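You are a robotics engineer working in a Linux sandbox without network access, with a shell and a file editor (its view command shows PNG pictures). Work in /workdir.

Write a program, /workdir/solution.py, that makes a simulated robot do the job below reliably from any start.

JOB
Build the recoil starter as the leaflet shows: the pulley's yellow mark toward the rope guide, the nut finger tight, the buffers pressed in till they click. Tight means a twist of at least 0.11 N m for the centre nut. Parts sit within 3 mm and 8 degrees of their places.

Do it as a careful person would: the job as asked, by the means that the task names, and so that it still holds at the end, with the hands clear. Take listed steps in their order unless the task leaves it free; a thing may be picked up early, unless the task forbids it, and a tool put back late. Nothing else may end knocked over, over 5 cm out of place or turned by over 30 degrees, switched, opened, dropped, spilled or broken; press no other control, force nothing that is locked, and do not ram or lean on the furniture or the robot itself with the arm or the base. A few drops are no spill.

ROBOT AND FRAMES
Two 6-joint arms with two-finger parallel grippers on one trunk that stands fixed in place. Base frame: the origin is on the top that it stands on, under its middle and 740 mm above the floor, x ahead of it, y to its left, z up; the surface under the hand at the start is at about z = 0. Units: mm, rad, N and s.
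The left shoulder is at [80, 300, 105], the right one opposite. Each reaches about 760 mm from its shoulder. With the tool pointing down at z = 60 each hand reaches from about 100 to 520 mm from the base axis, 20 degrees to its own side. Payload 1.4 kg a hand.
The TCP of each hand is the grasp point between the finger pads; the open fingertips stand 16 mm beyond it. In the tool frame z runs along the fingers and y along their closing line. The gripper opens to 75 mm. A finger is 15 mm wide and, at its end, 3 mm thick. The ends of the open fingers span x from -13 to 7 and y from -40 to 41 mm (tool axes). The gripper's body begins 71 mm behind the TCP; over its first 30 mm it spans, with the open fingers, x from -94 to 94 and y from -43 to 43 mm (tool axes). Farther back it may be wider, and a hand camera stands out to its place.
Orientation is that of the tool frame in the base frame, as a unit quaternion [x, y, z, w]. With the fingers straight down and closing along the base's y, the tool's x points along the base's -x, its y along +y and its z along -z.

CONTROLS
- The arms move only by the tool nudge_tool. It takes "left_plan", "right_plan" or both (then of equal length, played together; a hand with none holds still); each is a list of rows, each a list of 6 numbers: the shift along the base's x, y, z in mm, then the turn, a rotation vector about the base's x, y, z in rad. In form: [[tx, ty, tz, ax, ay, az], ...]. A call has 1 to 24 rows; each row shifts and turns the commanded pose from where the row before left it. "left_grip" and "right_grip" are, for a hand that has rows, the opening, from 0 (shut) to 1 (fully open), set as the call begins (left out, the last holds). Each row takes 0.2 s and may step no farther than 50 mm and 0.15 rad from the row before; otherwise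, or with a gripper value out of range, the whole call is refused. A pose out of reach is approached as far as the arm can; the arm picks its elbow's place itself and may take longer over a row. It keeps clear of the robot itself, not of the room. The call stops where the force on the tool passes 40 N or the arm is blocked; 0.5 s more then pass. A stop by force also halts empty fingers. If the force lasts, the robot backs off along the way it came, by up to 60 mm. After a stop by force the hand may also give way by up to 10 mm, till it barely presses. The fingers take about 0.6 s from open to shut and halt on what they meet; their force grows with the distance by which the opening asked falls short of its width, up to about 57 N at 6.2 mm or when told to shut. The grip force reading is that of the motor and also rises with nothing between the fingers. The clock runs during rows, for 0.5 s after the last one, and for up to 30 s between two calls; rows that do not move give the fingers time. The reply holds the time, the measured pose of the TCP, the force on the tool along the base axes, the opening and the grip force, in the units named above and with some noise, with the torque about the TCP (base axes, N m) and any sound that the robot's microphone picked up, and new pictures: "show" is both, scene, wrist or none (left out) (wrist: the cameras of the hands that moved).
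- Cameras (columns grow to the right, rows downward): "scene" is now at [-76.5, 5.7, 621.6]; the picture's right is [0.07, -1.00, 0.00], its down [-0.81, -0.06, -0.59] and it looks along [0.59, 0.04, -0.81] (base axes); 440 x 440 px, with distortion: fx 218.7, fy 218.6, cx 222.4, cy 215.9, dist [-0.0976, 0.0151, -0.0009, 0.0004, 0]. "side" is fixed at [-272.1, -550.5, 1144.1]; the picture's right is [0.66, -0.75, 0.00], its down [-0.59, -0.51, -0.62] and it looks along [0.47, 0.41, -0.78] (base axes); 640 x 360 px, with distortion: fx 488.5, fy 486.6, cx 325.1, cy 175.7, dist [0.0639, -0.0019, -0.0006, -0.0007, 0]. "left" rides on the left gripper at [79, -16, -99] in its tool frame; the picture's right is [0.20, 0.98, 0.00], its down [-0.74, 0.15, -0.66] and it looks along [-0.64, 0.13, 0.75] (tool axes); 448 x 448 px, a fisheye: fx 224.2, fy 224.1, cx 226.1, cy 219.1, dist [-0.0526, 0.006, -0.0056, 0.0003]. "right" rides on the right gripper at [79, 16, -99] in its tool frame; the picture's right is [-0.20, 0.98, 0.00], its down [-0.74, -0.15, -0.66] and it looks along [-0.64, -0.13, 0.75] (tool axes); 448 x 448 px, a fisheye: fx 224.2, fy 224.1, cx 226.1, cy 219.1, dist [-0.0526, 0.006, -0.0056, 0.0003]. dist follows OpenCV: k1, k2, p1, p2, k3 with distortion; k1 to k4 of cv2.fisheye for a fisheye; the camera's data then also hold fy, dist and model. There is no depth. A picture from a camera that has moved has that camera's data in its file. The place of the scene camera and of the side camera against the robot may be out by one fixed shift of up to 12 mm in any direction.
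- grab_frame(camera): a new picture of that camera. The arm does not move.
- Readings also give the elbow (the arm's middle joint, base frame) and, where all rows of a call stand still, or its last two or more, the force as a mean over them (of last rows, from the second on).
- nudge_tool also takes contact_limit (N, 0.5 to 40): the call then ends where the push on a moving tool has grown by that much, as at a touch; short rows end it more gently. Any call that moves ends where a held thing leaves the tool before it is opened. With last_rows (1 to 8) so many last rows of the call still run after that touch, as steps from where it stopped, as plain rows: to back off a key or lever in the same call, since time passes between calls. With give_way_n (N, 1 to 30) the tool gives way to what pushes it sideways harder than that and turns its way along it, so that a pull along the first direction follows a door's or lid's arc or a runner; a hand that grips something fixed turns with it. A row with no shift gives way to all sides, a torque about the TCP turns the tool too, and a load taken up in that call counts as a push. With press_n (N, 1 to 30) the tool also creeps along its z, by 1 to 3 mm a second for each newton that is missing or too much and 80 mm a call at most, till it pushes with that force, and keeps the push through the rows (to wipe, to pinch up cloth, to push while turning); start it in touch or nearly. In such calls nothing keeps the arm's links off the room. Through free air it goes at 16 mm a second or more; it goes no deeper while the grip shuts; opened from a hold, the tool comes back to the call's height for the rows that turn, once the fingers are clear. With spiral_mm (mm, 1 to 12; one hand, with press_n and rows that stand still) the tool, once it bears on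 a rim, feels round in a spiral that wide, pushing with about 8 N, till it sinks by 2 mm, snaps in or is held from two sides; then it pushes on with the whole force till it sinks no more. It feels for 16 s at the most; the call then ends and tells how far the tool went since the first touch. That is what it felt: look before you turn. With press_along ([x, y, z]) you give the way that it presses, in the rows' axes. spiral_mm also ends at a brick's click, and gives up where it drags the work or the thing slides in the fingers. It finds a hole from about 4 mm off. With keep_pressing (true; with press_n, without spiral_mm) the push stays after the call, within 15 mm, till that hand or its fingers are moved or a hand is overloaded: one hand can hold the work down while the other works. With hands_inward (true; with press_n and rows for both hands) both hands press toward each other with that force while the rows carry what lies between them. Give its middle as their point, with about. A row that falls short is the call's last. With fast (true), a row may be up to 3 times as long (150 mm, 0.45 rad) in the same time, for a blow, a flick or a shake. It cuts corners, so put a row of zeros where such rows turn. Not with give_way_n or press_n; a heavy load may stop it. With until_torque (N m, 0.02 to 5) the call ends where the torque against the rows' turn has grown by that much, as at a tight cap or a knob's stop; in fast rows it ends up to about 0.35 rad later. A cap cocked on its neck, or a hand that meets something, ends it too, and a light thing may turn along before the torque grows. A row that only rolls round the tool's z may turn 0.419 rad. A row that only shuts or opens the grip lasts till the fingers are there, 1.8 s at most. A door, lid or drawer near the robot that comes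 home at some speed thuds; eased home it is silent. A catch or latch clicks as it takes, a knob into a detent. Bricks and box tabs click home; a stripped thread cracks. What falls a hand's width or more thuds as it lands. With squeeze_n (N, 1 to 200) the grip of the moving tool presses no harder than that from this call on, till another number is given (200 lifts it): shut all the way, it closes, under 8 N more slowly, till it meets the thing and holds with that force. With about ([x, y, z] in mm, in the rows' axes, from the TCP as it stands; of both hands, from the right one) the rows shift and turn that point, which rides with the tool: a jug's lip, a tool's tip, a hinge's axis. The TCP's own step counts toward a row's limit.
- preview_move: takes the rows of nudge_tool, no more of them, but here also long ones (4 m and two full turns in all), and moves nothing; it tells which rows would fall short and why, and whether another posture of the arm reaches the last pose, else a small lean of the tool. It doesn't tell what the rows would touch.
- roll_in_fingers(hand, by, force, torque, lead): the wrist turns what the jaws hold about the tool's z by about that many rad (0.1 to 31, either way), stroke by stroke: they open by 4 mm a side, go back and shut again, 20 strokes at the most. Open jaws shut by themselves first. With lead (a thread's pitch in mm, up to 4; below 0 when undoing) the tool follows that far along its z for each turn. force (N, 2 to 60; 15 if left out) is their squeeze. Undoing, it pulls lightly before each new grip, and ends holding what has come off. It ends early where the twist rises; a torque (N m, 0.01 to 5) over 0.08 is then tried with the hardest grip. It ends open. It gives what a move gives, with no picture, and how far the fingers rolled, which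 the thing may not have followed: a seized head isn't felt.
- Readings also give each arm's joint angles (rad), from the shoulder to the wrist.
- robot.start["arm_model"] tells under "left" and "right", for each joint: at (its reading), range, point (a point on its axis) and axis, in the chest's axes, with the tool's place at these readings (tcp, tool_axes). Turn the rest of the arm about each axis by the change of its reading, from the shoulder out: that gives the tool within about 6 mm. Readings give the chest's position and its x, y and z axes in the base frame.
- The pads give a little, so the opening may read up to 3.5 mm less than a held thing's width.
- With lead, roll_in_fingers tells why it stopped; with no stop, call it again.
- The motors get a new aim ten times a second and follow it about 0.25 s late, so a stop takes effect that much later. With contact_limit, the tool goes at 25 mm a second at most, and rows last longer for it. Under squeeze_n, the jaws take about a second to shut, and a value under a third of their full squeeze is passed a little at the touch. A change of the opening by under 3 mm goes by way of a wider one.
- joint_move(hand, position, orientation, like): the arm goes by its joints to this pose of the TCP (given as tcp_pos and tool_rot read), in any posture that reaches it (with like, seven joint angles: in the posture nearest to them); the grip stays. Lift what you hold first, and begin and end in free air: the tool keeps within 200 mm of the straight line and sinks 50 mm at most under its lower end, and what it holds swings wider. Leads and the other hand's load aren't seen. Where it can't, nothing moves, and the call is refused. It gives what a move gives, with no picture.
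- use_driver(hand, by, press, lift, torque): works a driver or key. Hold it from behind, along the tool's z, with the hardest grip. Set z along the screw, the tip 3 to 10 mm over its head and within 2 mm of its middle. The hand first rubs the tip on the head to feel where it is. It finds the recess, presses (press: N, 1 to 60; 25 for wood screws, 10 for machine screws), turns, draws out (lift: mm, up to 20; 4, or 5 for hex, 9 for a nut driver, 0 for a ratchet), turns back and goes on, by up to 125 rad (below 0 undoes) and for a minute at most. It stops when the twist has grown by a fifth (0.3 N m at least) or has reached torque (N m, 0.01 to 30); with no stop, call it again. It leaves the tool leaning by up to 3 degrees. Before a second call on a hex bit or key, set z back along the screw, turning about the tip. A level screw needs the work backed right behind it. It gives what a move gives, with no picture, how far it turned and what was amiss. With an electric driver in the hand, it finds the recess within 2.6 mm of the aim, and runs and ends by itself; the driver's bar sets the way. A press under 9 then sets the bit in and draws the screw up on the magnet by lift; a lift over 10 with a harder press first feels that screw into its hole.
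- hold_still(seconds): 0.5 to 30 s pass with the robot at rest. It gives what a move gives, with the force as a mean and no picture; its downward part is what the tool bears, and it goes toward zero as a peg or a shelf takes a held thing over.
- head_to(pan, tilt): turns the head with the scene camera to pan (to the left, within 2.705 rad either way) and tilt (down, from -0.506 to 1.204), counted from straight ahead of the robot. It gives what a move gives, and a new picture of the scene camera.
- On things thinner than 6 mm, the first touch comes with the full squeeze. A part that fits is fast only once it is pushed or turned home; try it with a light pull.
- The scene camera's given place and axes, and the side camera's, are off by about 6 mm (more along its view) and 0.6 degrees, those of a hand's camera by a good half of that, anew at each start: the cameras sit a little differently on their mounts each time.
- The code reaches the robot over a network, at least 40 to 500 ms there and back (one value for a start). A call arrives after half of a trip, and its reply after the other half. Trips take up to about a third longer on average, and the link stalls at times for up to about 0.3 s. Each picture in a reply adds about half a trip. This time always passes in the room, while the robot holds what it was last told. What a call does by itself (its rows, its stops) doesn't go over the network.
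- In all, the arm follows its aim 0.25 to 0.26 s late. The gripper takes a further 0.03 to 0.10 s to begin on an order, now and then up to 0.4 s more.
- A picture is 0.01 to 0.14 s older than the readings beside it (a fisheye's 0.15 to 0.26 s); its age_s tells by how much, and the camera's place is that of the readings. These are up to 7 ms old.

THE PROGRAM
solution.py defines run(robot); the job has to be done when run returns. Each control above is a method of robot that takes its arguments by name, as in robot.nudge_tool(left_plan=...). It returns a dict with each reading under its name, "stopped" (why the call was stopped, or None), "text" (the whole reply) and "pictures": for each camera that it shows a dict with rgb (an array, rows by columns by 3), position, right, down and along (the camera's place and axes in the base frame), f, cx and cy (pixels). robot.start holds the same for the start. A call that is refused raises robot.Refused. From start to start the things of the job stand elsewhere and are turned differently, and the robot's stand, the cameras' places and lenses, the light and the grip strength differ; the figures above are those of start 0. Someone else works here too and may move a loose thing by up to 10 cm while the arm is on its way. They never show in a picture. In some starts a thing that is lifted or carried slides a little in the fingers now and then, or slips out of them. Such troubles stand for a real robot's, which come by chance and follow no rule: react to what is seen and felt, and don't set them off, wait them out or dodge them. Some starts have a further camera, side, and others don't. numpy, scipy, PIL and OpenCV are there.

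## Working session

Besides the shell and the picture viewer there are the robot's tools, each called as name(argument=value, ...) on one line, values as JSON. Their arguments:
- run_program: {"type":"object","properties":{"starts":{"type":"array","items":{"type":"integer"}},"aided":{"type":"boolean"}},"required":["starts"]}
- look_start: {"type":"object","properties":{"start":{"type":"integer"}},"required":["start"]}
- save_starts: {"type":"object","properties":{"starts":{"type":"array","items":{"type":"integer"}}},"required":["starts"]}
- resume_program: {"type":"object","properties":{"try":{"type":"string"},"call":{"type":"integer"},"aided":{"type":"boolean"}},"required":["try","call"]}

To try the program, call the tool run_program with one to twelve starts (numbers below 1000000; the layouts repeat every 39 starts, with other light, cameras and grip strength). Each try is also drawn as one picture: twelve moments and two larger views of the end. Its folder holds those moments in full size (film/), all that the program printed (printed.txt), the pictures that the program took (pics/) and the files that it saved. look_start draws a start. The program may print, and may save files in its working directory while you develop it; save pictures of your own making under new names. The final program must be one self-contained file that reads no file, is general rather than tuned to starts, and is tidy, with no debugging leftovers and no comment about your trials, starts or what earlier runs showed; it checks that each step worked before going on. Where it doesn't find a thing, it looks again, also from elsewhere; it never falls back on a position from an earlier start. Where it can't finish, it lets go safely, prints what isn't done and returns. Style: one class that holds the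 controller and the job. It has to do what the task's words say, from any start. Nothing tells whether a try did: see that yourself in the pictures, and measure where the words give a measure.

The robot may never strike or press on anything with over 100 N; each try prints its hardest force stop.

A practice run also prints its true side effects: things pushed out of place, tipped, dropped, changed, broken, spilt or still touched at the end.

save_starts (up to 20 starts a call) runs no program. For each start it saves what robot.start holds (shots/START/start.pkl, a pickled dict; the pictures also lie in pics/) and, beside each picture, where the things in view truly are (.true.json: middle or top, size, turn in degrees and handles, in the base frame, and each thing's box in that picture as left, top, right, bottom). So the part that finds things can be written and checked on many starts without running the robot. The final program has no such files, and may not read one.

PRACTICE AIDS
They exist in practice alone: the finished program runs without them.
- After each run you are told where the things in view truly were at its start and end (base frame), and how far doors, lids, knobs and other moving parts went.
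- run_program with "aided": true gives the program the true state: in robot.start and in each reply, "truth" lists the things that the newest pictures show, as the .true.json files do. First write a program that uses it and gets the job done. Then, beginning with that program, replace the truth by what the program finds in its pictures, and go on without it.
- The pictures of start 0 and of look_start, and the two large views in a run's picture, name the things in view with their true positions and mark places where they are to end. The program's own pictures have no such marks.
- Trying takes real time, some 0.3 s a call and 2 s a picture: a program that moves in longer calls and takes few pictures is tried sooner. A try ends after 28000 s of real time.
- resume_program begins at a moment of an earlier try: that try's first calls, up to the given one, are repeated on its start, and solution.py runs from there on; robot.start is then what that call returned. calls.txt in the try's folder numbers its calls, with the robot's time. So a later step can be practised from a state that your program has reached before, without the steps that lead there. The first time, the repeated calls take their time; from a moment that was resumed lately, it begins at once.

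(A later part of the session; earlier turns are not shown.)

```bash
cd /workdir && cat src/f_finding.py src/g_grasps.py
```

```text
# ---------------------------------------------------------------- finding things on the bench

CELL = 2.0
GOOD_FIT = 0.3


def middle_of(kind, pose):
    return carry(pose, BODY[kind].middle)


def top_of(kind, pose):
    return np.r_[middle_of(kind, pose)[:2], carry(pose, BODY[kind].corners)[:, 2].max()]


def resting(kind, rest, yaw, spot):
    """The pose of a thing that lies in that way and heading, with its middle over the spot."""
    pose = turn(yaw * Z) @ rest
    pose[:3, 3] = spot - np.r_[middle_of(kind, pose)[:2], carry(pose, BODY[kind].corners)[:, 2].min()]
    return pose


def headings(kind, rest, step):
    """Headings, about a step apart, in which a thing that lies in that way looks different."""
    period = 2 * np.pi / (KIND[kind].order if abs(rest[2, 2]) > 0.9 else 1 + KIND[kind].reversible)
    return np.linspace(0, period, int(np.ceil(period / step - 0.01)), endpoint=False)


def ground(points, things):
    """The height of the bench, or of the flat things on it, under each point."""
    flat_points = points.reshape(-1, 3)
    heights = np.zeros(len(flat_points))
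    for blocks, pose in things:
        near = np.flatnonzero(np.linalg.norm(flat_points[:, :2] - pose[:2, 3], axis=1) < 120)
        for block in blocks:
            top = carry(pose, (block[2] + block[5] - 0.1) * Z)
            level = top[2] - (flat_points[near, :2] - top[:2]) @ pose[:2, 2] / pose[2, 2]
            on = distances(room_of([([block], pose)]), np.c_[flat_points[near, :2], level])[0] < 0
            heights[near[on]] = np.maximum(heights[near[on]], level[on] + 0.1)
    return heights.reshape(points.shape[:-1])


def mosaic(views, points, others):
    """The colours of a grid of points, each from the views that show it best."""
    coarse = points[::3, ::3]
    total, weights = np.zeros(points.shape, np.float32), np.full(points.shape[:2], 1e-20, np.float32)
    for view in views:
        ray = view.pose[:3, 3] - coarse
        weight = 250 * ray[..., 2] ** 2 / np.linalg.norm(ray, axis=-1) ** 3
        near = weight > 0.13
        near[near] = visible(view, coarse[near], others)
        weight = ndimage.binary_erosion(near, border_value=1) * weight ** 7
        weight = np.kron(weight, np.ones((3, 3)))[:points.shape[0], :points.shape[1]]
        for window in ndimage.find_objects(np.uint8(weight > 0)):
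            total[window] += colours_at(view, points[window])[0] * weight[window][..., None]
            weights[window] += weight[window]
    return np.where(weights[..., None] > 1e-12, total / weights[..., None], WOOD).astype(np.float32)


@functools.lru_cache(maxsize=None)
def stencil(kind, yaw):
    """A filter that answers to the thing's footprint and against the band round it."""
    body = BODY[kind]
    band = 3 if body.radius < 20 else 5
    half = CELL * (int(body.radius / CELL) + band + 2)
    points = carry(turn(-yaw * Z), grid((-half, -half), (half + 1, half + 1), CELL)) + body.middle * [1, 1, 0]
    inner = np.any([inside(body, points + z * Z) for z in (0.7, 5)], axis=0)
    if body.radius < 20:
        inner = ndimage.binary_fill_holes(inner)
    outer = ndimage.binary_dilation(inner, iterations=band + 2) & ~ndimage.binary_dilation(inner, iterations=2)
    return np.float32(inner / inner.sum() - outer / outer.sum())


def likely_places(kind, rgb, free, count):
    """Cells of a mosaic, each with a heading, where the colours suggest the thing."""
    colour = BODY[kind].colour
    like = likeness(rgb, "grey" if colour == "black" or kind == "disc" else colour)
    if kind == "shim board":
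        like = np.maximum(like, likeness(rgb, "steel"))
    yaws = headings(kind, np.eye(4), 15 * DEG) if kind in FLAT_THINGS else [0.0]
    answers = np.array([cv2.filter2D(like, -1, stencil(kind, yaw)) for yaw in yaws])
    best = answers.max(0) * free
    peaks = np.argwhere((best == ndimage.maximum_filter(best, int(0.4 * BODY[kind].radius) + 2)) & (best > 0.12))
    peaks = sorted(map(tuple, peaks), key=lambda cell: -best[cell])[:count]
    return [(cell, yaws[answers[(..., *cell)].argmax()]) for cell in peaks]


def best_views(views, kind, point, others, count=3):
    """The nearest views that show the surroundings of the point from above."""
    radius = 0.5 * BODY[kind].radius
    around = point + radius * np.array([X, -X, Y, -Y, 0.3 * Z])
    ranked, others = [], [(body, pose) for body, pose in others if body is not SHAFT]
    for view in views:
        ray = view.pose[:3, 3] - point
        distance = np.linalg.norm(ray)
        if distance < 330 + 4 * radius + 0.4 * ray[2] and ray[2] > 0.42 * distance:
            share = visible(view, around, others).mean()
            if share > 0.7:
                ranked.append((distance ** 1.5 / np.sqrt(ray[2]) / share, view))
    return [view for _, view in sorted(ranked, key=lambda pair: pair[0])[:count]]


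def match(kind, spot, yaw, views, others, floors):
    """The pose, among all the ways in which the thing can lie at the spot, that fits the views best."""
    body = BODY[kind]
    level, loose = spread(8, 8, 2, 0.6, 0.6, 20), spread(3, 3, 3, 9, 9, 9)
    scale = views[0].focal[0] / np.linalg.norm(views[0].pose[:3, 3] - spot)
    reach = np.array([3, 2.2, 1.6, 1.2]) * max(1.2, scale * (1.2 + body.radius / 30))
    starts = [resting(kind, rest, angle, spot) for rest in KIND[kind].rests
              for angle in ([yaw] if body.radius > 70 else headings(kind, rest, KIND[kind].step))]
    rough = sorted((fit(body, pose, views[:2], level, reach, others) for pose in starts), key=lambda f: -f.score)
    fits = [(1.0, fit(body, f.pose, views, level, (3, 2, 2, 1.5), others)) for f in rough[:4]]
    if len(views) > 1:
        fits += [(0.9, fit(body, f.pose, views, loose, (4, 3, 3, 2, 2, 1.5, 1.5), others)) for f in rough[:3]]
    for trust, found in fits:
        corners = carry(found.pose, body.corners)
        floating = max((corners[:, 2] - ground(corners, floors)).min(), -corners[:, 2].min())
        found.score *= trust * ramp(floating, 10, 3)
    return max((found for _, found in fits), key=lambda f: f.score)


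def refit(kind, pose, views, others, thoroughly):
    """The best fit of a thing near the pose in which it is expected."""
    fits = [fit(BODY[kind], pose, views, spread(3, 3, 1.5, 1, 1, 5), others=others)]
    for angle in (0, -15, 15, -30, 30)[:thoroughly * (5 if KIND[kind].order == 1 else 1)]:
        fits.append(fit(BODY[kind], pose @ turn(angle * DEG * Z), views, spread(3, 3, 3, 4, 4, 12), (9, 6, 4, 3, 2, 1.5), others))
        fits[-1].score *= 0.92
    return max(fits, key=lambda f: f.score)


def fit_in_hand(kind, pose, view, others):
    """The fit, in the tool's frame, of a part that may have slid or swung between the fingers."""
    body = BODY[kind]
    best = fit(body, pose, [view], spread(0.7, 0.3, 0.5, 1, 1.5, 1.5), (5, 4, 3, 2, 1.5), others)
    across = unit(np.cross(middle_of(kind, pose) - view.pose[:3, 3], Y))
    slid = max((fit(body, shift(*slide * across + 12 * Z) @ turn(swing * DEG * Y) @ shift(z=-12) @ pose, [view],
                    spread(2, 0.3, 2, 1, 8, 2), (6, 5, 4, 3, 2, 1.5), others, pose)
                for slide in (-8, -4, 0, 4, 8) for swing in (-14, 0, 14)), key=lambda f: f.score)
    return slid if slid.score > 1.15 * best.score + 0.03 else best


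def overlap(a, b):
    """Whether two finds are the same thing on the bench."""
    small, large = sorted(BODY[find.kind].radius for find in (a, b))
    apart = np.linalg.norm((middle_of(a.kind, a.pose) - middle_of(b.kind, b.pose))[:2])
    if a.kind in FLAT_THINGS or b.kind in FLAT_THINGS:
        return a.kind in FLAT_THINGS and b.kind in FLAT_THINGS and apart < 0.8 * large
    return apart < 0.75 * large


# ---------------------------------------------------------------- grasps, and ways from one place to another

STEEPEST = 36 * DEG
PERCH_LEAN, PERCH_LIFT = 14.5 * DEG, 3.2


def grasps(centre, width, reach, pitches, spins=(0,), frame=np.eye(4)):
    """Ways to hold a part round a centre, with the fingertips reaching that far past it."""
    found = []
    for spin, pitch in itertools.product(np.array(spins) * DEG, np.array(pitches) * DEG):
        depth = max(2.5, (reach - 5.5 * abs(np.sin(pitch))) / np.cos(pitch))
        pose = shift(*centre) @ frame @ turn(spin * Z) @ turn(-pitch * Y) @ DOWN @ shift(-0.7, 0, depth - TIP)
        found.append(SimpleNamespace(pose=pose, width=width, cost=pitch ** 2))
    return found


def symmetries(kind):
    """The turns that leave a part looking the same."""
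    flips = [np.eye(4)] + [shift(z=2 * BODY[kind].middle[2]) @ UPSIDE_DOWN] * KIND[kind].reversible
    return np.array([turn(angle * Z) @ flip for flip in flips
                     for angle in np.linspace(0, 2 * np.pi, KIND[kind].order, endpoint=False)])


SLANTS, STEEP = (-24, -12, 0, 12, 24, 36), (-54, 54)
GRASPS = {
    "cassette": grasps((0, 0, 7), 52, 4, SLANTS, [*range(-40, 41, 20), *range(140, 221, 20)]),
    "disc": grasps((0, 0, 0.75), 52, 4.5, SLANTS),
    "pulley": grasps((0, 0, 19), 54, 5, SLANTS, range(0, 360, 20)),
    "pawl": grasps((-2.3, 11, 4), 8, 2.5, (0,), [90], inverse(PAWL_ON_BACK))
    + grasps((-1, 11.3, 4), 8, 2.5, (-15, 15), [90], inverse(PAWL_ON_BACK))
    + grasps((-3.3, 5.8, 6), 24.5, 3.2, SLANTS[:5], (15.4, 195.4))
    + grasps((-0.4, 6.6, 6), 24.5, 3.2, SLANTS[1:4], (15.4, 195.4)),
    "bush": grasps((0, 0, 6), 19.8, 4, SLANTS) + grasps((0, 0, 5), 19.8, 6, STEEP),
    "retainer": grasps((0, 0, 8.5), 21, 4.5, SLANTS),
    "nut": grasps((0, 0, 8), 13.9, 5, SLANTS, [90]) + grasps((0, 0, 6.5), 16, 6, STEEP),
    "guide": grasps((0, 0, 13), 15, 5, SLANTS) + grasps((0, 0, 11), 20, 5, STEEP, [90]) + grasps((0, 0, 11), 15, 6, STEEP),
    "baffle": [g for a in range(0, 90, 15)
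               for g in grasps(carry(turn(a * DEG * Z), (0, 46.85, 10)), 4.1, 5.5, SLANTS[1:], (a, a + 180))],
    "buffer": grasps((0, 0, 17), 19, 4.5, SLANTS) + grasps((0, 0, 16.5), 19, 6, STEEP)
    + grasps((0, 0, 14), 19, 5.5, (-36, 0, 36), frame=UPSIDE_DOWN),
}


def eased(tools, steepest, pivot, lift):
    """Tool poses that lie too flat are raised: tipped about the pivot, and lifted by so much for each radian."""
    axis = tools[..., :3, 2]
    excess = np.clip(np.arccos(np.clip(-axis[..., 2], -1, 1)) - steepest, 0, 20 * DEG)
    tips = np.tile(np.eye(4), (*excess.shape, 1, 1))
    turns = unit(np.cross(axis, -Z)) * excess[..., None]
    tips[..., :3, :3] = Rotation.from_rotvec(turns.reshape(-1, 3)).as_matrix().reshape(*excess.shape, 3, 3)
    tips[..., :3, 3] = pivot - tips[..., :3, :3] @ pivot + lift * excess[..., None] * Z
    return tips @ tools


def leaving(kind, role, pose, tools):
    """The tool poses from which a part, once let go, falls into its pose on the bench, on a perch or in its seat."""
    if role == "bench":
        return eased(tools, STEEPEST, middle_of(kind, pose), 0.6 * BODY[kind].radius)
    if role == "perch":
        return eased(tools, np.pi / 2 - PERCH_LEAN, carry(pose, -5 * Z), PERCH_LIFT / PERCH_LEAN)
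    return shift(z=KIND[kind].drop) @ tools


def strain(hand, tools, lift, error, margin=0.05):
    """How awkward the arm finds these tool poses and those a lift above them; infinite if out of reach."""
    q = np.array([true_joints(hand, shift(z=up) @ tools, error) for up in (0, lift)])
    over = np.maximum(q[..., 3] - PITCH_LIMIT, 0)
    q[..., 3] = np.minimum(q[..., 3], PITCH_LIMIT - 0.05)
    spare = leeway(q).min(0)
    cost = 0.02 / np.maximum(spare, 0.02) + 0.5 * (1 + tools[..., 2, 2]) + 10 * over[0] + 4 * over[1]
    return np.where((spare > margin) & (over[0] < 0.21 - margin) & (over[1] < 0.33 - margin), cost, np.inf)


def crowding(room, tool, width, leaving):
    """How cramped a grasp is (infinite if the hand has no room), and the opening with which to come or go."""
    options, tool = [], shift(z=3.0 * (tool[2, 2] > -0.5)) @ tool
    for margin in (12, 8, 5, 1.5)[:3 + leaving]:
        balls = hand_balls(round(width + margin))
        clear = min(clearances(room, balls, shift(z=up) @ tool).min() for up in (1.5, 8, 18))
        bulk = clearances(room, balls[balls[:, 2] < -20], tool).min()
        cost = 3 / margin + 1 / min(clear, 4) + 2 / (bulk + 1) - 0.5
        options.append((cost if clear > 0.3 and bulk > 1 else np.inf, width + max(margin, 4)))
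        if clear > 4 or clear < -6:
            break
    return min(options)


def cheapest_chain(take, leave, goals):
    """The cheapest series of transfers (from, hold, to) from place 0 to a goal, given costs by place and hold."""
    cost, chains = np.r_[0, np.full(len(take) - 1, np.inf)], [[] for _ in take]
    for _ in range(4):
        holding = cost[:, None] + take
        reached, source = holding.min(0) + leave, holding.argmin(0)
        chains = [chains[source[hold]] + [(source[hold], hold, place)] if reached[place, hold] < cost[place] else chains[place]
                  for place, hold in enumerate(reached.argmin(1))]
        cost = np.minimum(cost, reached.min(1))
    best = min(goals, key=lambda place: cost[place])
    return cost[best], chains[best]
```

```bash
cd /workdir && cat src/m_control.py
```

```text
# ---------------------------------------------------------------- the robot and the job

TRAVEL_HEIGHT, HOVER = 135.0, 25.0
SQUEEZE, TIGHT, INCH = 35, 0.2, 4 * DEG
ARM_SCATTER = spread(0.55, 0.55, 0.55, 0.13, 0.13, 0.13)
TRANSFER = 3.0
FEELERS = [(0.0, 0.0)] + [(r * np.cos(a), r * np.sin(a)) for r in (1.3, 2.6) for a in np.array([0, 2, 4, 1, 3, 5]) * np.pi / 3]


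class Trouble(Exception):
    """A step has not worked."""


class NoWay(Trouble):
    """A move cannot be made; nothing has moved."""


class StarterBuilder:
    def __init__(self, robot):
        self.robot, self.reply = robot, robot.start
        self.error = {hand: USUAL_ERROR for hand in HANDS}
        self.sightings = {hand: [] for hand in HANDS}
        self.bias = {hand: np.zeros(3) for hand in HANDS}
        self.mount = dict(MOUNT)
        self.command = {hand: self.reading(hand) for hand in HANDS}
        self.housing = self.held = self.working = self.clue = None
        self.calibrated = self.tight = False
        self.clicks, self.clutter = 0, []
        self.leaflet = [shift(x) @ LEAFLET for x in (-70, -35, 0, 35, 70)]
        self.things = [SimpleNamespace(kind=kind, pose=None, score=0.0, fresh=False, fitted=False)
                       for kind in KIND for _ in range(KIND[kind].count)]

    # ------------------------------------------------------------ moving

    def reading(self, hand):
        pose = shift(*(self.reply[hand + "_tcp_pos"] - self.bias[hand]))
        pose[:3, :3] = Rotation.from_quat(self.reply[hand + "_tool_rot"]).as_matrix()
        return pose

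    def tool(self, hand):
        return self.to_world(hand, self.reading(hand))

    def to_world(self, hand, pose):
        return true_tool(hand, backward(hand, pose), self.error[hand])

    def joints(self, hand, pose):
        return true_joints(hand, pose, self.error[hand])

    def to_read(self, hand, pose):
        q = self.joints(hand, tipped(hand, pose, self.error[hand]))
        if leeway(q) < 0:
            raise NoWay("a pose is out of reach")
        return forward(hand, q)

    def gap(self, hand):
        return self.reply[hand + "_finger_gap"]

    def send(self, hand, path, gap=None, stride=40.0, rest=1, **options):
        """Commands the poses (as the motors read them) one after the other. Gives why it stopped, if it did."""
        rows = []
        for pose in path:
            step = step_between(self.command[hand], pose)
            count = int(max(np.linalg.norm(step[:3]) / stride, np.linalg.norm(step[3:]) / 0.145)) + 1
            rows += [(step / count).tolist()] * count
            self.command[hand] = pose
        rows += [[0.0] * 6] * rest
        if gap is not None:
            options[hand + "_grip"] = float(np.clip(gap / FULL_GAP, 0, 1))
        for first in range(0, len(rows), 24):
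            self.reply = self.robot.nudge_tool(**{hand + "_plan": rows[first:first + 24]}, **options)
            self.clicks += "heard: snap" in self.reply["text"]
            if self.reply["stopped"]:
                self.command[hand] = self.reading(hand)
                break
        if self.held and self.gap(self.held.hand) < max(self.held.gap - 4, 0.4 * self.held.gap):
            self.held.gap, self.clue = 0.0, carry(self.tool(self.held.hand), TIP * Z)
            raise Trouble(f"the {self.held.part.kind} has slipped")
        return self.reply["stopped"]

    def move(self, hand, pose, **options):
        return self.send(hand, [self.to_read(hand, pose)], **options)

    def lag(self, hand, pose):
        """The step from the tool to that pose, reckoned at the held part or else at the fingertips."""
        focus = self.held.pose if self.held else shift(z=TIP)
        return step_between(self.tool(hand) @ focus, tipped(hand, pose, self.error[hand]) @ focus)

    def trim(self, hand, lag):
        """Makes the next commands allow for this lag. Small turns are left alone: the wrist sticks."""
        if np.linalg.norm(lag[3:]) > 0.022:
            self.command[hand] = self.reading(hand)
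        else:
            self.command[hand] = shift(*-lag[:3] * (0.7 + 0.3 * ramp(abs(lag[:3]), 1, 3))) @ self.command[hand]

    def descend(self, hand, goal, heights, tolerance, up=Z):
        """Comes down through free air to these heights over the goal. Never turning back, the joints lag steadily."""
        pushed = 0.0
        for height in [*heights, *heights[-1:] * 4]:
            self.move(hand, shift(*height * up) @ goal, stride=6)
            lag = self.lag(hand, shift(*height * up) @ goal)
            if height == heights[-1]:
                if lag[2] < -2.5 and pushed > 7:
                    raise Trouble("something is in the hand's way")
                if np.linalg.norm(lag[:2]) < tolerance and lag[2] > -1:
                    return
                lag[2] *= lag[2] < -1
                pushed -= lag[2]
            self.trim(hand, lag)

    def lower(self, hand, goal, deepest=-3.0, up=Z, push=6.0):
        """Goes down toward the goal, aiming that far below the tool, till it is held up. Gives its height over the goal."""
        height, stalls = -self.lag(hand, goal)[2], 0
        while stalls < 2 and height > deepest:
            aim = height - (1.5 * push if stalls else min(push, height - deepest + 2))
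            self.move(hand, shift(*max(aim, 0) * up + min(aim, 0) * Z) @ goal, stride=4)
            lag = self.lag(hand, goal)
            DEBUG('   lower', aim, -lag / UNITS, self.reply[hand + '_wrist_force'], self.reply['stopped'])
            stalls, height = (stalls + 1) * (height + lag[2] < 1.2), -lag[2]
            if not stalls:
                self.trim(hand, np.r_[0.6 * (lag[:3] + height * up), 0, 0, 0])
        return height

    def set_gap(self, hand, gap, **options):
        self.send(hand, [], gap, rest=3, **options)

    def room(self, hand, without=()):
        """What the hand has to keep clear of."""
        things = [(BULK["bench"], np.eye(4)), (BULK["pole"], np.eye(4))]
        things += [(BULK["arm base"], shift(*arm_base(h)[:2])) for h in HANDS] + self.clutter
        if hand and self.working != OTHER[hand]:
            things.append(([box(110, 70, -280, TIP)], self.tool(OTHER[hand])))
        if self.housing is not None:
            things.append((BULK["housing"] + BULK["surroundings"], self.housing))
            things += [(BULK["leaflet"], self.housing @ pose) for pose in self.leaflet]
        return room_of(things + [(BULK[t.kind], t.pose) for t in self.things if t.pose is not None
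                                 and not any(t is other for other in without)])

    def travel(self, hand, goal, gap=None):
        """Takes the hand up, over everything on the bench and down to the goal."""
        if self.working == OTHER[hand]:
            self.park(self.working)
        self.working = hand
        late = gap and gap > self.gap(hand) and clearances(self.room(hand), hand_balls(round(gap)), self.tool(hand)).min() < 6
        for _ in range(3):
            path = self.clear_route(hand, goal, self.gap(hand) if late or not gap else gap)
            stopped = self.send(hand, [self.to_read(hand, pose) for pose in path[:0:-2][::-1]], None if late else gap)
            if not stopped:
                break
            if "left the tool" not in stopped:
                raise Trouble("the hand was " + stopped)
        if late:
            self.set_gap(hand, gap)
        self.trim(hand, self.lag(hand, goal))

    def clear_route(self, hand, goal, gap):
        """The lowest of the routes that keep the hand and its load well clear, or else the clearest."""
        room, balls, routes = self.room(hand), hand_balls(round(gap)), []
        if self.held:
            room = self.room(hand, [self.held.part])
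            load = carry(self.held.pose, BODY[self.held.part.kind].corners[::3])
            balls = np.vstack([balls, np.c_[load, np.zeros(len(load))]])
        for height, reach in [(-50, 600), (75, 600)] + list(itertools.product((TRAVEL_HEIGHT, 175), (600, 340, 240, 110))):
            path = route(hand, self.tool(hand), tipped(hand, goal, self.error[hand]), height, reach, self.error[hand])
            clear = np.array([clearances(room, balls, pose) for pose in path])
            gone = np.r_[0, np.cumsum([extent(a, b, 0) for a, b in zip(path, path[1:])])][:, None]
            wanted = np.minimum(np.minimum(clear[0] + 0.3 * gone, clear[-1] + 0.3 * (gone[-1] - gone)) - 2, 16)
            routes.append(((clear - wanted).min(), clear[1:].min(), path))
            if routes[-1][0] >= 0:
                break
        spare, least, path = max(routes, key=lambda r: r[0])
        if spare < -2 and least < 2:
            raise NoWay("there is no clear way")
        return path

    def try_travel(self, hand, goal):
        try:
            self.travel(hand, goal, FULL_GAP)
        except NoWay:
            return False
        return True

    def park(self, hand, bearing=1.0):
        self.working = None
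        self.travel(hand, within_reach(hand, [bearing * SIDE[hand], 130, 160, 0.3, 0, 0], 0.08, self.error[hand]))
        self.working = None

    def viewpoint(self, hand, point, distance, pitch=0.0, lean=0.0, roll=0.0):
        """A pose within reach, as near as may be to one that has the point that far ahead of the fingers."""
        bearing = heading(point - arm_base(hand))
        for _ in range(4):
            axes = posture(hand, bearing, 0, 0, pitch, lean, roll)[:3, :3]
            wrist = point - axes @ (WRIST_TO_TCP + distance * Z) - arm_base(hand)
            bearing = heading(wrist)
        aim = [bearing, np.hypot(*wrist[:2]), point[2] - distance * axes[2, 2], pitch, lean, roll]
        return within_reach(hand, aim, 0.08, self.error[hand])

    # ------------------------------------------------------------ looking and calibrating

    def camera(self, hand, q, error=None):
        return true_tool(hand, q, self.error[hand] if error is None else error) @ self.mount[hand]

    def place_view(self, view):
        """Gives the view its place in the world, and what the hand itself hides in it."""
        view.pose = self.camera(view.hand, view.q)
        view.tool = view.pose @ inverse(self.mount[view.hand])
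        view.blockers = [(FINGER[side], view.tool @ shift(y=side * view.gap / 2)) for side in (-1, 1)]
        return view

    def snapshot(self, hand):
        view = make_view(self.robot.grab_frame(camera=hand)["pictures"][hand])
        read = view.pose @ inverse(MOUNT[hand])
        self.bias[hand] += 0.3 * np.clip(self.reading(hand)[:3, 3] - read[:3, 3], -1, 1)
        view.hand, view.q, view.gap = hand, backward(hand, read), self.gap(hand)
        return balanced(self.place_view(view))

    def look(self, hand):
        """A new picture from the hand's camera. Where it shows the housing, it corrects the arm's model too.

        Its drift is the small displacement of the housing that the model leaves in this posture.
        """
        view = self.snapshot(hand)
        load = [(BODY[self.held.part.kind], view.tool @ self.held.pose)] if self.held else []
        others = load + [(body, pose) for body, pose in self.others()[1:] if body.radius > 20]
        found = fit(HOUSING, self.housing, [view], spread(2, 2, 2, 0.6, 0.6, 0.6), (6, 4, 3, 2, 1.5), others)
        view.drift = np.eye(4)
        if self.note_housing(view, found):
            found = fit(HOUSING, self.housing, [view], ARM_SCATTER, (4, 3, 2, 1.5), others)
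            view.drift = found.pose @ inverse(self.housing)
            if self.fitted("pulley") and extent(view.pose, self.housing, 0) < 270:
                self.follow_pulley(view, load)
        return view

    def pawls_on(self, thing):
        return [t for t in self.things if (t.kind, thing.kind) == ("pawl", "pulley") and t.pose is not None
                and extent(t.pose, thing.pose, 0) < 36 and not (self.held and t is self.held.part)]

    def move_with_pawls(self, thing, pose):
        for pawl in self.pawls_on(thing):
            pawl.pose = pose @ inverse(thing.pose) @ pawl.pose
        thing.pose = pose

    def follow_pulley(self, view, load):
        """The pulley turns freely on its shaft: notes how it stands now, with the pawls that are on it."""
        pulley = self.fitted("pulley")[0]
        pawls = self.pawls_on(pulley)
        others = load + self.others(pulley, *pawls) + [(BODY["pawl"], t.pose) for t in pawls]
        expected = view.drift @ pulley.pose
        found = max((fit(BODY["pulley"], expected @ turn(angle * DEG * Z), [view], spread(0.7, 0.7, 0.15, 0.1, 0.1, 4),
                         others=others, anchor=expected) for angle in (0, -7, 7)), key=lambda f: f.score)
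        if found.score > 0.7 * GOOD_FIT:
            self.move_with_pawls(pulley, levelled(inverse(view.drift) @ found.pose, pulley.pose[2, 3]))
        DEBUG('  pulley', found.score, step_between(self.housing, pulley.pose) / UNITS, 'sd', np.linalg.inv(found.information + spread(.5, .5, .3, .1, .1, 40))[5, 5] ** .5 / DEG, TRUE(self, 'pulley'))

    def note_housing(self, view, found):
        DEBUG('  housing', view.hand, *([found.score, found.count, step_between(self.housing, found.pose) / UNITS] if found else []))
        if not found or found.score < 0.27 or found.count < 80:
            return False
        self.sightings[view.hand].append(sighting(view, found))
        self.adjust_arm(view.hand)
        self.place_view(view)
        return True

    def adjust_arm(self, hand):
        """Fits the arm's errors, and with the first arm the housing's place too, to its sightings of the housing."""
        sightings = self.sightings[hand]
        del sightings[14:-10]
        weights = [np.linalg.cholesky(np.linalg.inv(2 * doubt + np.linalg.inv(ARM_SCATTER))).T for _, _, doubt in sightings]

        def unpacked(x):
            slide = x[-3:] * [200, 200, 1] * (not self.calibrated)
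            return USUAL_ERROR + x[:-3] * ERROR_SIZE, stepped(self.housing, np.insert(slide, 2, np.zeros(3)))

        def misfit(x):
            error, housing = unpacked(x)
            return np.concatenate([x] + [weight @ step_between(self.camera(hand, q, error) @ seen, housing)
                                         for weight, (q, seen, _) in zip(weights, sightings)])

        first = np.r_[(self.error[hand] - USUAL_ERROR) / ERROR_SIZE, 0, 0, 0]
        self.error[hand], self.housing = unpacked(robust_solution(misfit, first))

    def find_mount(self, hand, views):
        """Finds how the camera sits on the hand, from where its pictures show the open fingers."""
        view = SimpleNamespace(**vars(views[0]))
        view.rgb = np.uint8(np.percentile([v.rgb for v in views], 85, axis=0))
        view.pose, view.blockers = MOUNT[hand], []
        found = max((fit(OPEN_JAWS, shift(*depth * MOUNT[hand][:3, 2]), [view], spread(5, 5, 5, 0.1, 0.1, 0.1),
                         (20, 14, 10, 6, 4, 3, 2, 1.5)) for depth in (-12, -6, 0, 6, 12)), key=lambda f: f.score)
        DEBUG('mount', hand, found.score, step_between(np.eye(4), found.pose) / UNITS)
        self.mount[hand] = inverse(found.pose) @ MOUNT[hand]

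    def find_housing(self):
        """Finds the housing with the head's camera, then with the nearer hand's."""
        picture = self.robot.start["pictures"]["scene"]
        for pan in (0.0, 0.7, -0.7, None):
            for point in red_patches(make_view(picture)):
                hand = "left" if point[1] > 0 else "right"
                self.travel(hand, self.viewpoint(hand, point, 150, 0.3))
                view = self.snapshot(hand)
                found = housing_in(view, point)
                if found and found.score > 0.27:
                    self.housing = levelled(found.pose, 0)
                    self.note_housing(view, found)
                    return hand
            if pan is not None:
                picture = self.robot.head_to(pan=pan, tilt=0.95)["pictures"]["scene"]
        raise Trouble("the housing is nowhere to be seen")

    def calibrate(self, hand):
        """Finds an arm's errors from pictures of the housing, taken with the wrist at many angles."""
        views, middle = [], carry(self.housing, FLOOR * Z)
        for distance, *angles in ((150, 15, 0, 0), (135, 15, 0, 80), (125, 10, 0, -90), (125, 35, 0, 0),
                                  (125, 12, 22, -20), (125, 12, -22, 20), (105, 0, 0, 100)):
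            if self.try_travel(hand, self.viewpoint(hand, middle, distance, *np.array(angles) * DEG)):
                views.append(self.snapshot(hand))
                found = housing_in(views[-1], middle)
                if found:
                    found.pose = min((found.pose @ quarter for quarter in QUARTERS), key=lambda pose: extent(pose, self.housing))
                    self.note_housing(views[-1], found)
        if len(self.sightings[hand]) < 4:
            raise Trouble("the housing cannot be made out")
        self.find_mount(hand, views)
        self.adjust_arm(hand)
        views = [self.place_view(view) for view in views]
        if not self.calibrated:
            self.housing = max((self.housing @ quarter for quarter in QUARTERS),
                               key=lambda pose: sum(notch_evidence(view, pose) for view in views))
        fits = [fit(HOUSING, self.housing, [view], spread(5, 5, 5, 2, 2, 2), (7, 5, 3, 2, 1.5, 1.5)) for view in views]
        self.sightings[hand] = [sighting(view, found) for view, found in zip(views, fits) if found.score > 0.27]
        self.adjust_arm(hand)
        self.calibrated = True
        return views

    def survey(self, hand, earlier, count, height):
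        """Pictures of the arm's side of the bench, from where they add most to the earlier ones."""
        points = carry(self.housing, grid(*WORK_AREA * 0.88, 22.0, 5.0).reshape(-1, 3))
        near, far = (np.linalg.norm((points - arm_base(h))[:, :2], axis=1) for h in (hand, OTHER[hand]))
        points = points[(90 < near) & (near < np.minimum(far + 40, 680))]

        def sharpness(view):
            ray = view.pose[:3, 3] - points
            scale = view.focal[0] * np.sqrt(ray[:, 2] / np.linalg.norm(ray, axis=1) ** 3)
            return 0.85 * ramp(scale, 0.3, 0.8) * visible(view, points, [(HOUSING, self.housing)])

        options, chosen, views = [], [], []
        for bearing, reach, roll in itertools.product(np.arange(-1.5, 1.6, 0.25), (130, 220, 310, 400), (-1.9, 0, 1.9)):
            pose = within_reach(hand, [bearing, reach, height, 0.15, 0, roll], 0.08, self.error[hand])
            if clearances(self.room(hand), hand_balls(FULL_GAP), pose).min() > 30:
                view = SimpleNamespace(**{**vars(earlier[0]), "hand": hand, "q": self.joints(hand, pose)})
                options.append(((roll, bearing * roll), pose, sharpness(self.place_view(view))))
        need = np.prod([1 - sharpness(view) for view in earlier], axis=0)
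        for _ in range(min(count, len(options))):
            chosen.append(options.pop(np.argmax([need @ option[2] for option in options])))
            need = need * (1 - chosen[-1][2])
        for _, pose, _ in sorted(chosen, key=lambda option: option[0]):
            if self.try_travel(hand, pose):
                views.append(self.look(hand))
        return views

    def find_leaflet(self, views):
        """Narrows down where the leaflet may stand."""
        foot = carry(self.housing @ LEAFLET, np.c_[np.linspace(-270, 270, 9), np.full(9, 30), np.zeros(9)])
        views = sorted(views, key=lambda view: -visible(view, foot).sum())[:6]
        found = max((fit(SHEET, self.housing @ pose, views, spread(30, 30, 2, 1, 1, 4), (20, 15, 10, 7, 5, 3, 2))
                     for pose in self.leaflet), key=lambda f: f.score)
        DEBUG('leaflet', found.score, step_between(LEAFLET, inverse(self.housing) @ found.pose) / UNITS)
        if found.score > GOOD_FIT:
            self.leaflet = [inverse(self.housing) @ found.pose]

    def find_clutter(self, views):
        """Notes tall things that are not of the kit: places well above the bench where no picture shows its wood."""
        points = carry(self.housing, grid(*WORK_AREA * 1.2, 6.0, 42.0))
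        seen, wood = np.zeros((2, *points.shape[:2]))
        for view in views:
            ray = view.pose[:3, 3] - points
            shown = visible(view, points.reshape(-1, 3)).reshape(seen.shape) & (np.linalg.norm(ray, axis=-1) < 3 * ray[..., 2])
            seen += shown
            wood += shown * (likeness(colours_at(view, points)[0], "black") < 0.3)
        known = distances(self.room(None), points.reshape(-1, 3)).min(0).reshape(seen.shape) < 22
        for patch in patches(ndimage.binary_opening((seen > 1) & (wood < 0.2 * seen), iterations=2)):
            middle, sides, angle = cv2.minAreaRect(np.float32(points[patch][:, :2]))
            DEBUG('clutter', np.array(middle), np.array(sides), known[patch].mean())
            if max(sides) < 140 and known[patch].mean() < 0.2:
                self.clutter.append(([box(*np.array(sides) / 2 + 5, 0, 66)], shift(*middle) @ turn(angle * DEG * Z)))

    def floors(self, kind=None):
        """The flat things on which a thing of that kind may lie."""
        return [(BULK["housing"][:1] + BULK["housing"][3:4], self.housing)] + [
            (FLOORS[t.kind], t.pose) for t in self.things
            if t.kind in FLOORS and kind not in FLAT_THINGS and t.pose is not None and (t.fitted or t.kind in FLAT_THINGS)]

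    def screens(self):
        """The large things that can hide a part, as (body, pose)."""
        columns = [(COLUMN, shift(*foot[:2])) for foot in (np.zeros(3), *map(arm_base, HANDS))]
        return columns + self.others() + [(SHEET, self.housing @ self.leaflet[len(self.leaflet) // 2])]

    def take_stock(self, views, wanted=None):
        """Checks the loose things against new pictures, and seeks in them the wanted kind and what is missing."""
        points = carry(self.housing, grid(*WORK_AREA, CELL))
        behind = carry(inverse(self.screens()[-1][1]), points)
        free = (abs(behind[..., 0]) > 225) | (behind[..., 2] > 4)
        for kinds in (FLAT_THINGS, [kind for kind in KIND if kind not in FLAT_THINGS]):
            loose = [t for t in self.things if t.kind in kinds and not t.fitted]
            screens, finds = self.screens(), []
            if kinds is not FLAT_THINGS:
                points[..., 2] = ground(points, self.floors())
            for thing in (t for t in loose if t.pose is not None):
                chosen = best_views(views, thing.kind, top_of(thing.kind, thing.pose), screens)
                again = refit(thing.kind, thing.pose, chosen, screens, thing.kind == wanted) if chosen else thing
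                if again.score > 0.7 * GOOD_FIT:
                    finds.append(SimpleNamespace(kind=thing.kind, pose=again.pose, score=again.score, fresh=bool(chosen)))
            sought = [kind for kind in kinds if kind == wanted
                      or sum(f.kind == kind and f.score > GOOD_FIT for f in finds) < sum(t.kind == kind for t in loose)]
            rgb = mosaic(views, points + 7 * Z, screens) if sought else None
            for kind in sought:
                for cell, yaw in likely_places(kind, rgb, free, KIND[kind].count + 4):
                    spot = points[cell]
                    chosen = best_views(views, kind, spot + 6 * Z, screens)
                    found = chosen and match(kind, spot, yaw + heading(self.housing[:, 0]), chosen, screens, self.floors(kind))
                    DEBUG('   cand', kind, spot, found and found.score)
                    if found and found.score > GOOD_FIT:
                        finds.append(SimpleNamespace(kind=kind, pose=found.pose, score=found.score, fresh=True))
            taken = []
            for find in sorted(finds, key=lambda f: -f.score):
                thing = next((t for t in loose if t.kind == find.kind and not any(t is u for u in taken)), None)
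                if thing and not any(overlap(find, other) for other in taken):
                    vars(thing).update(vars(find))
                    taken.append(thing)
            for thing in loose:
                if not any(thing is other for other in taken):
                    thing.pose = None
```

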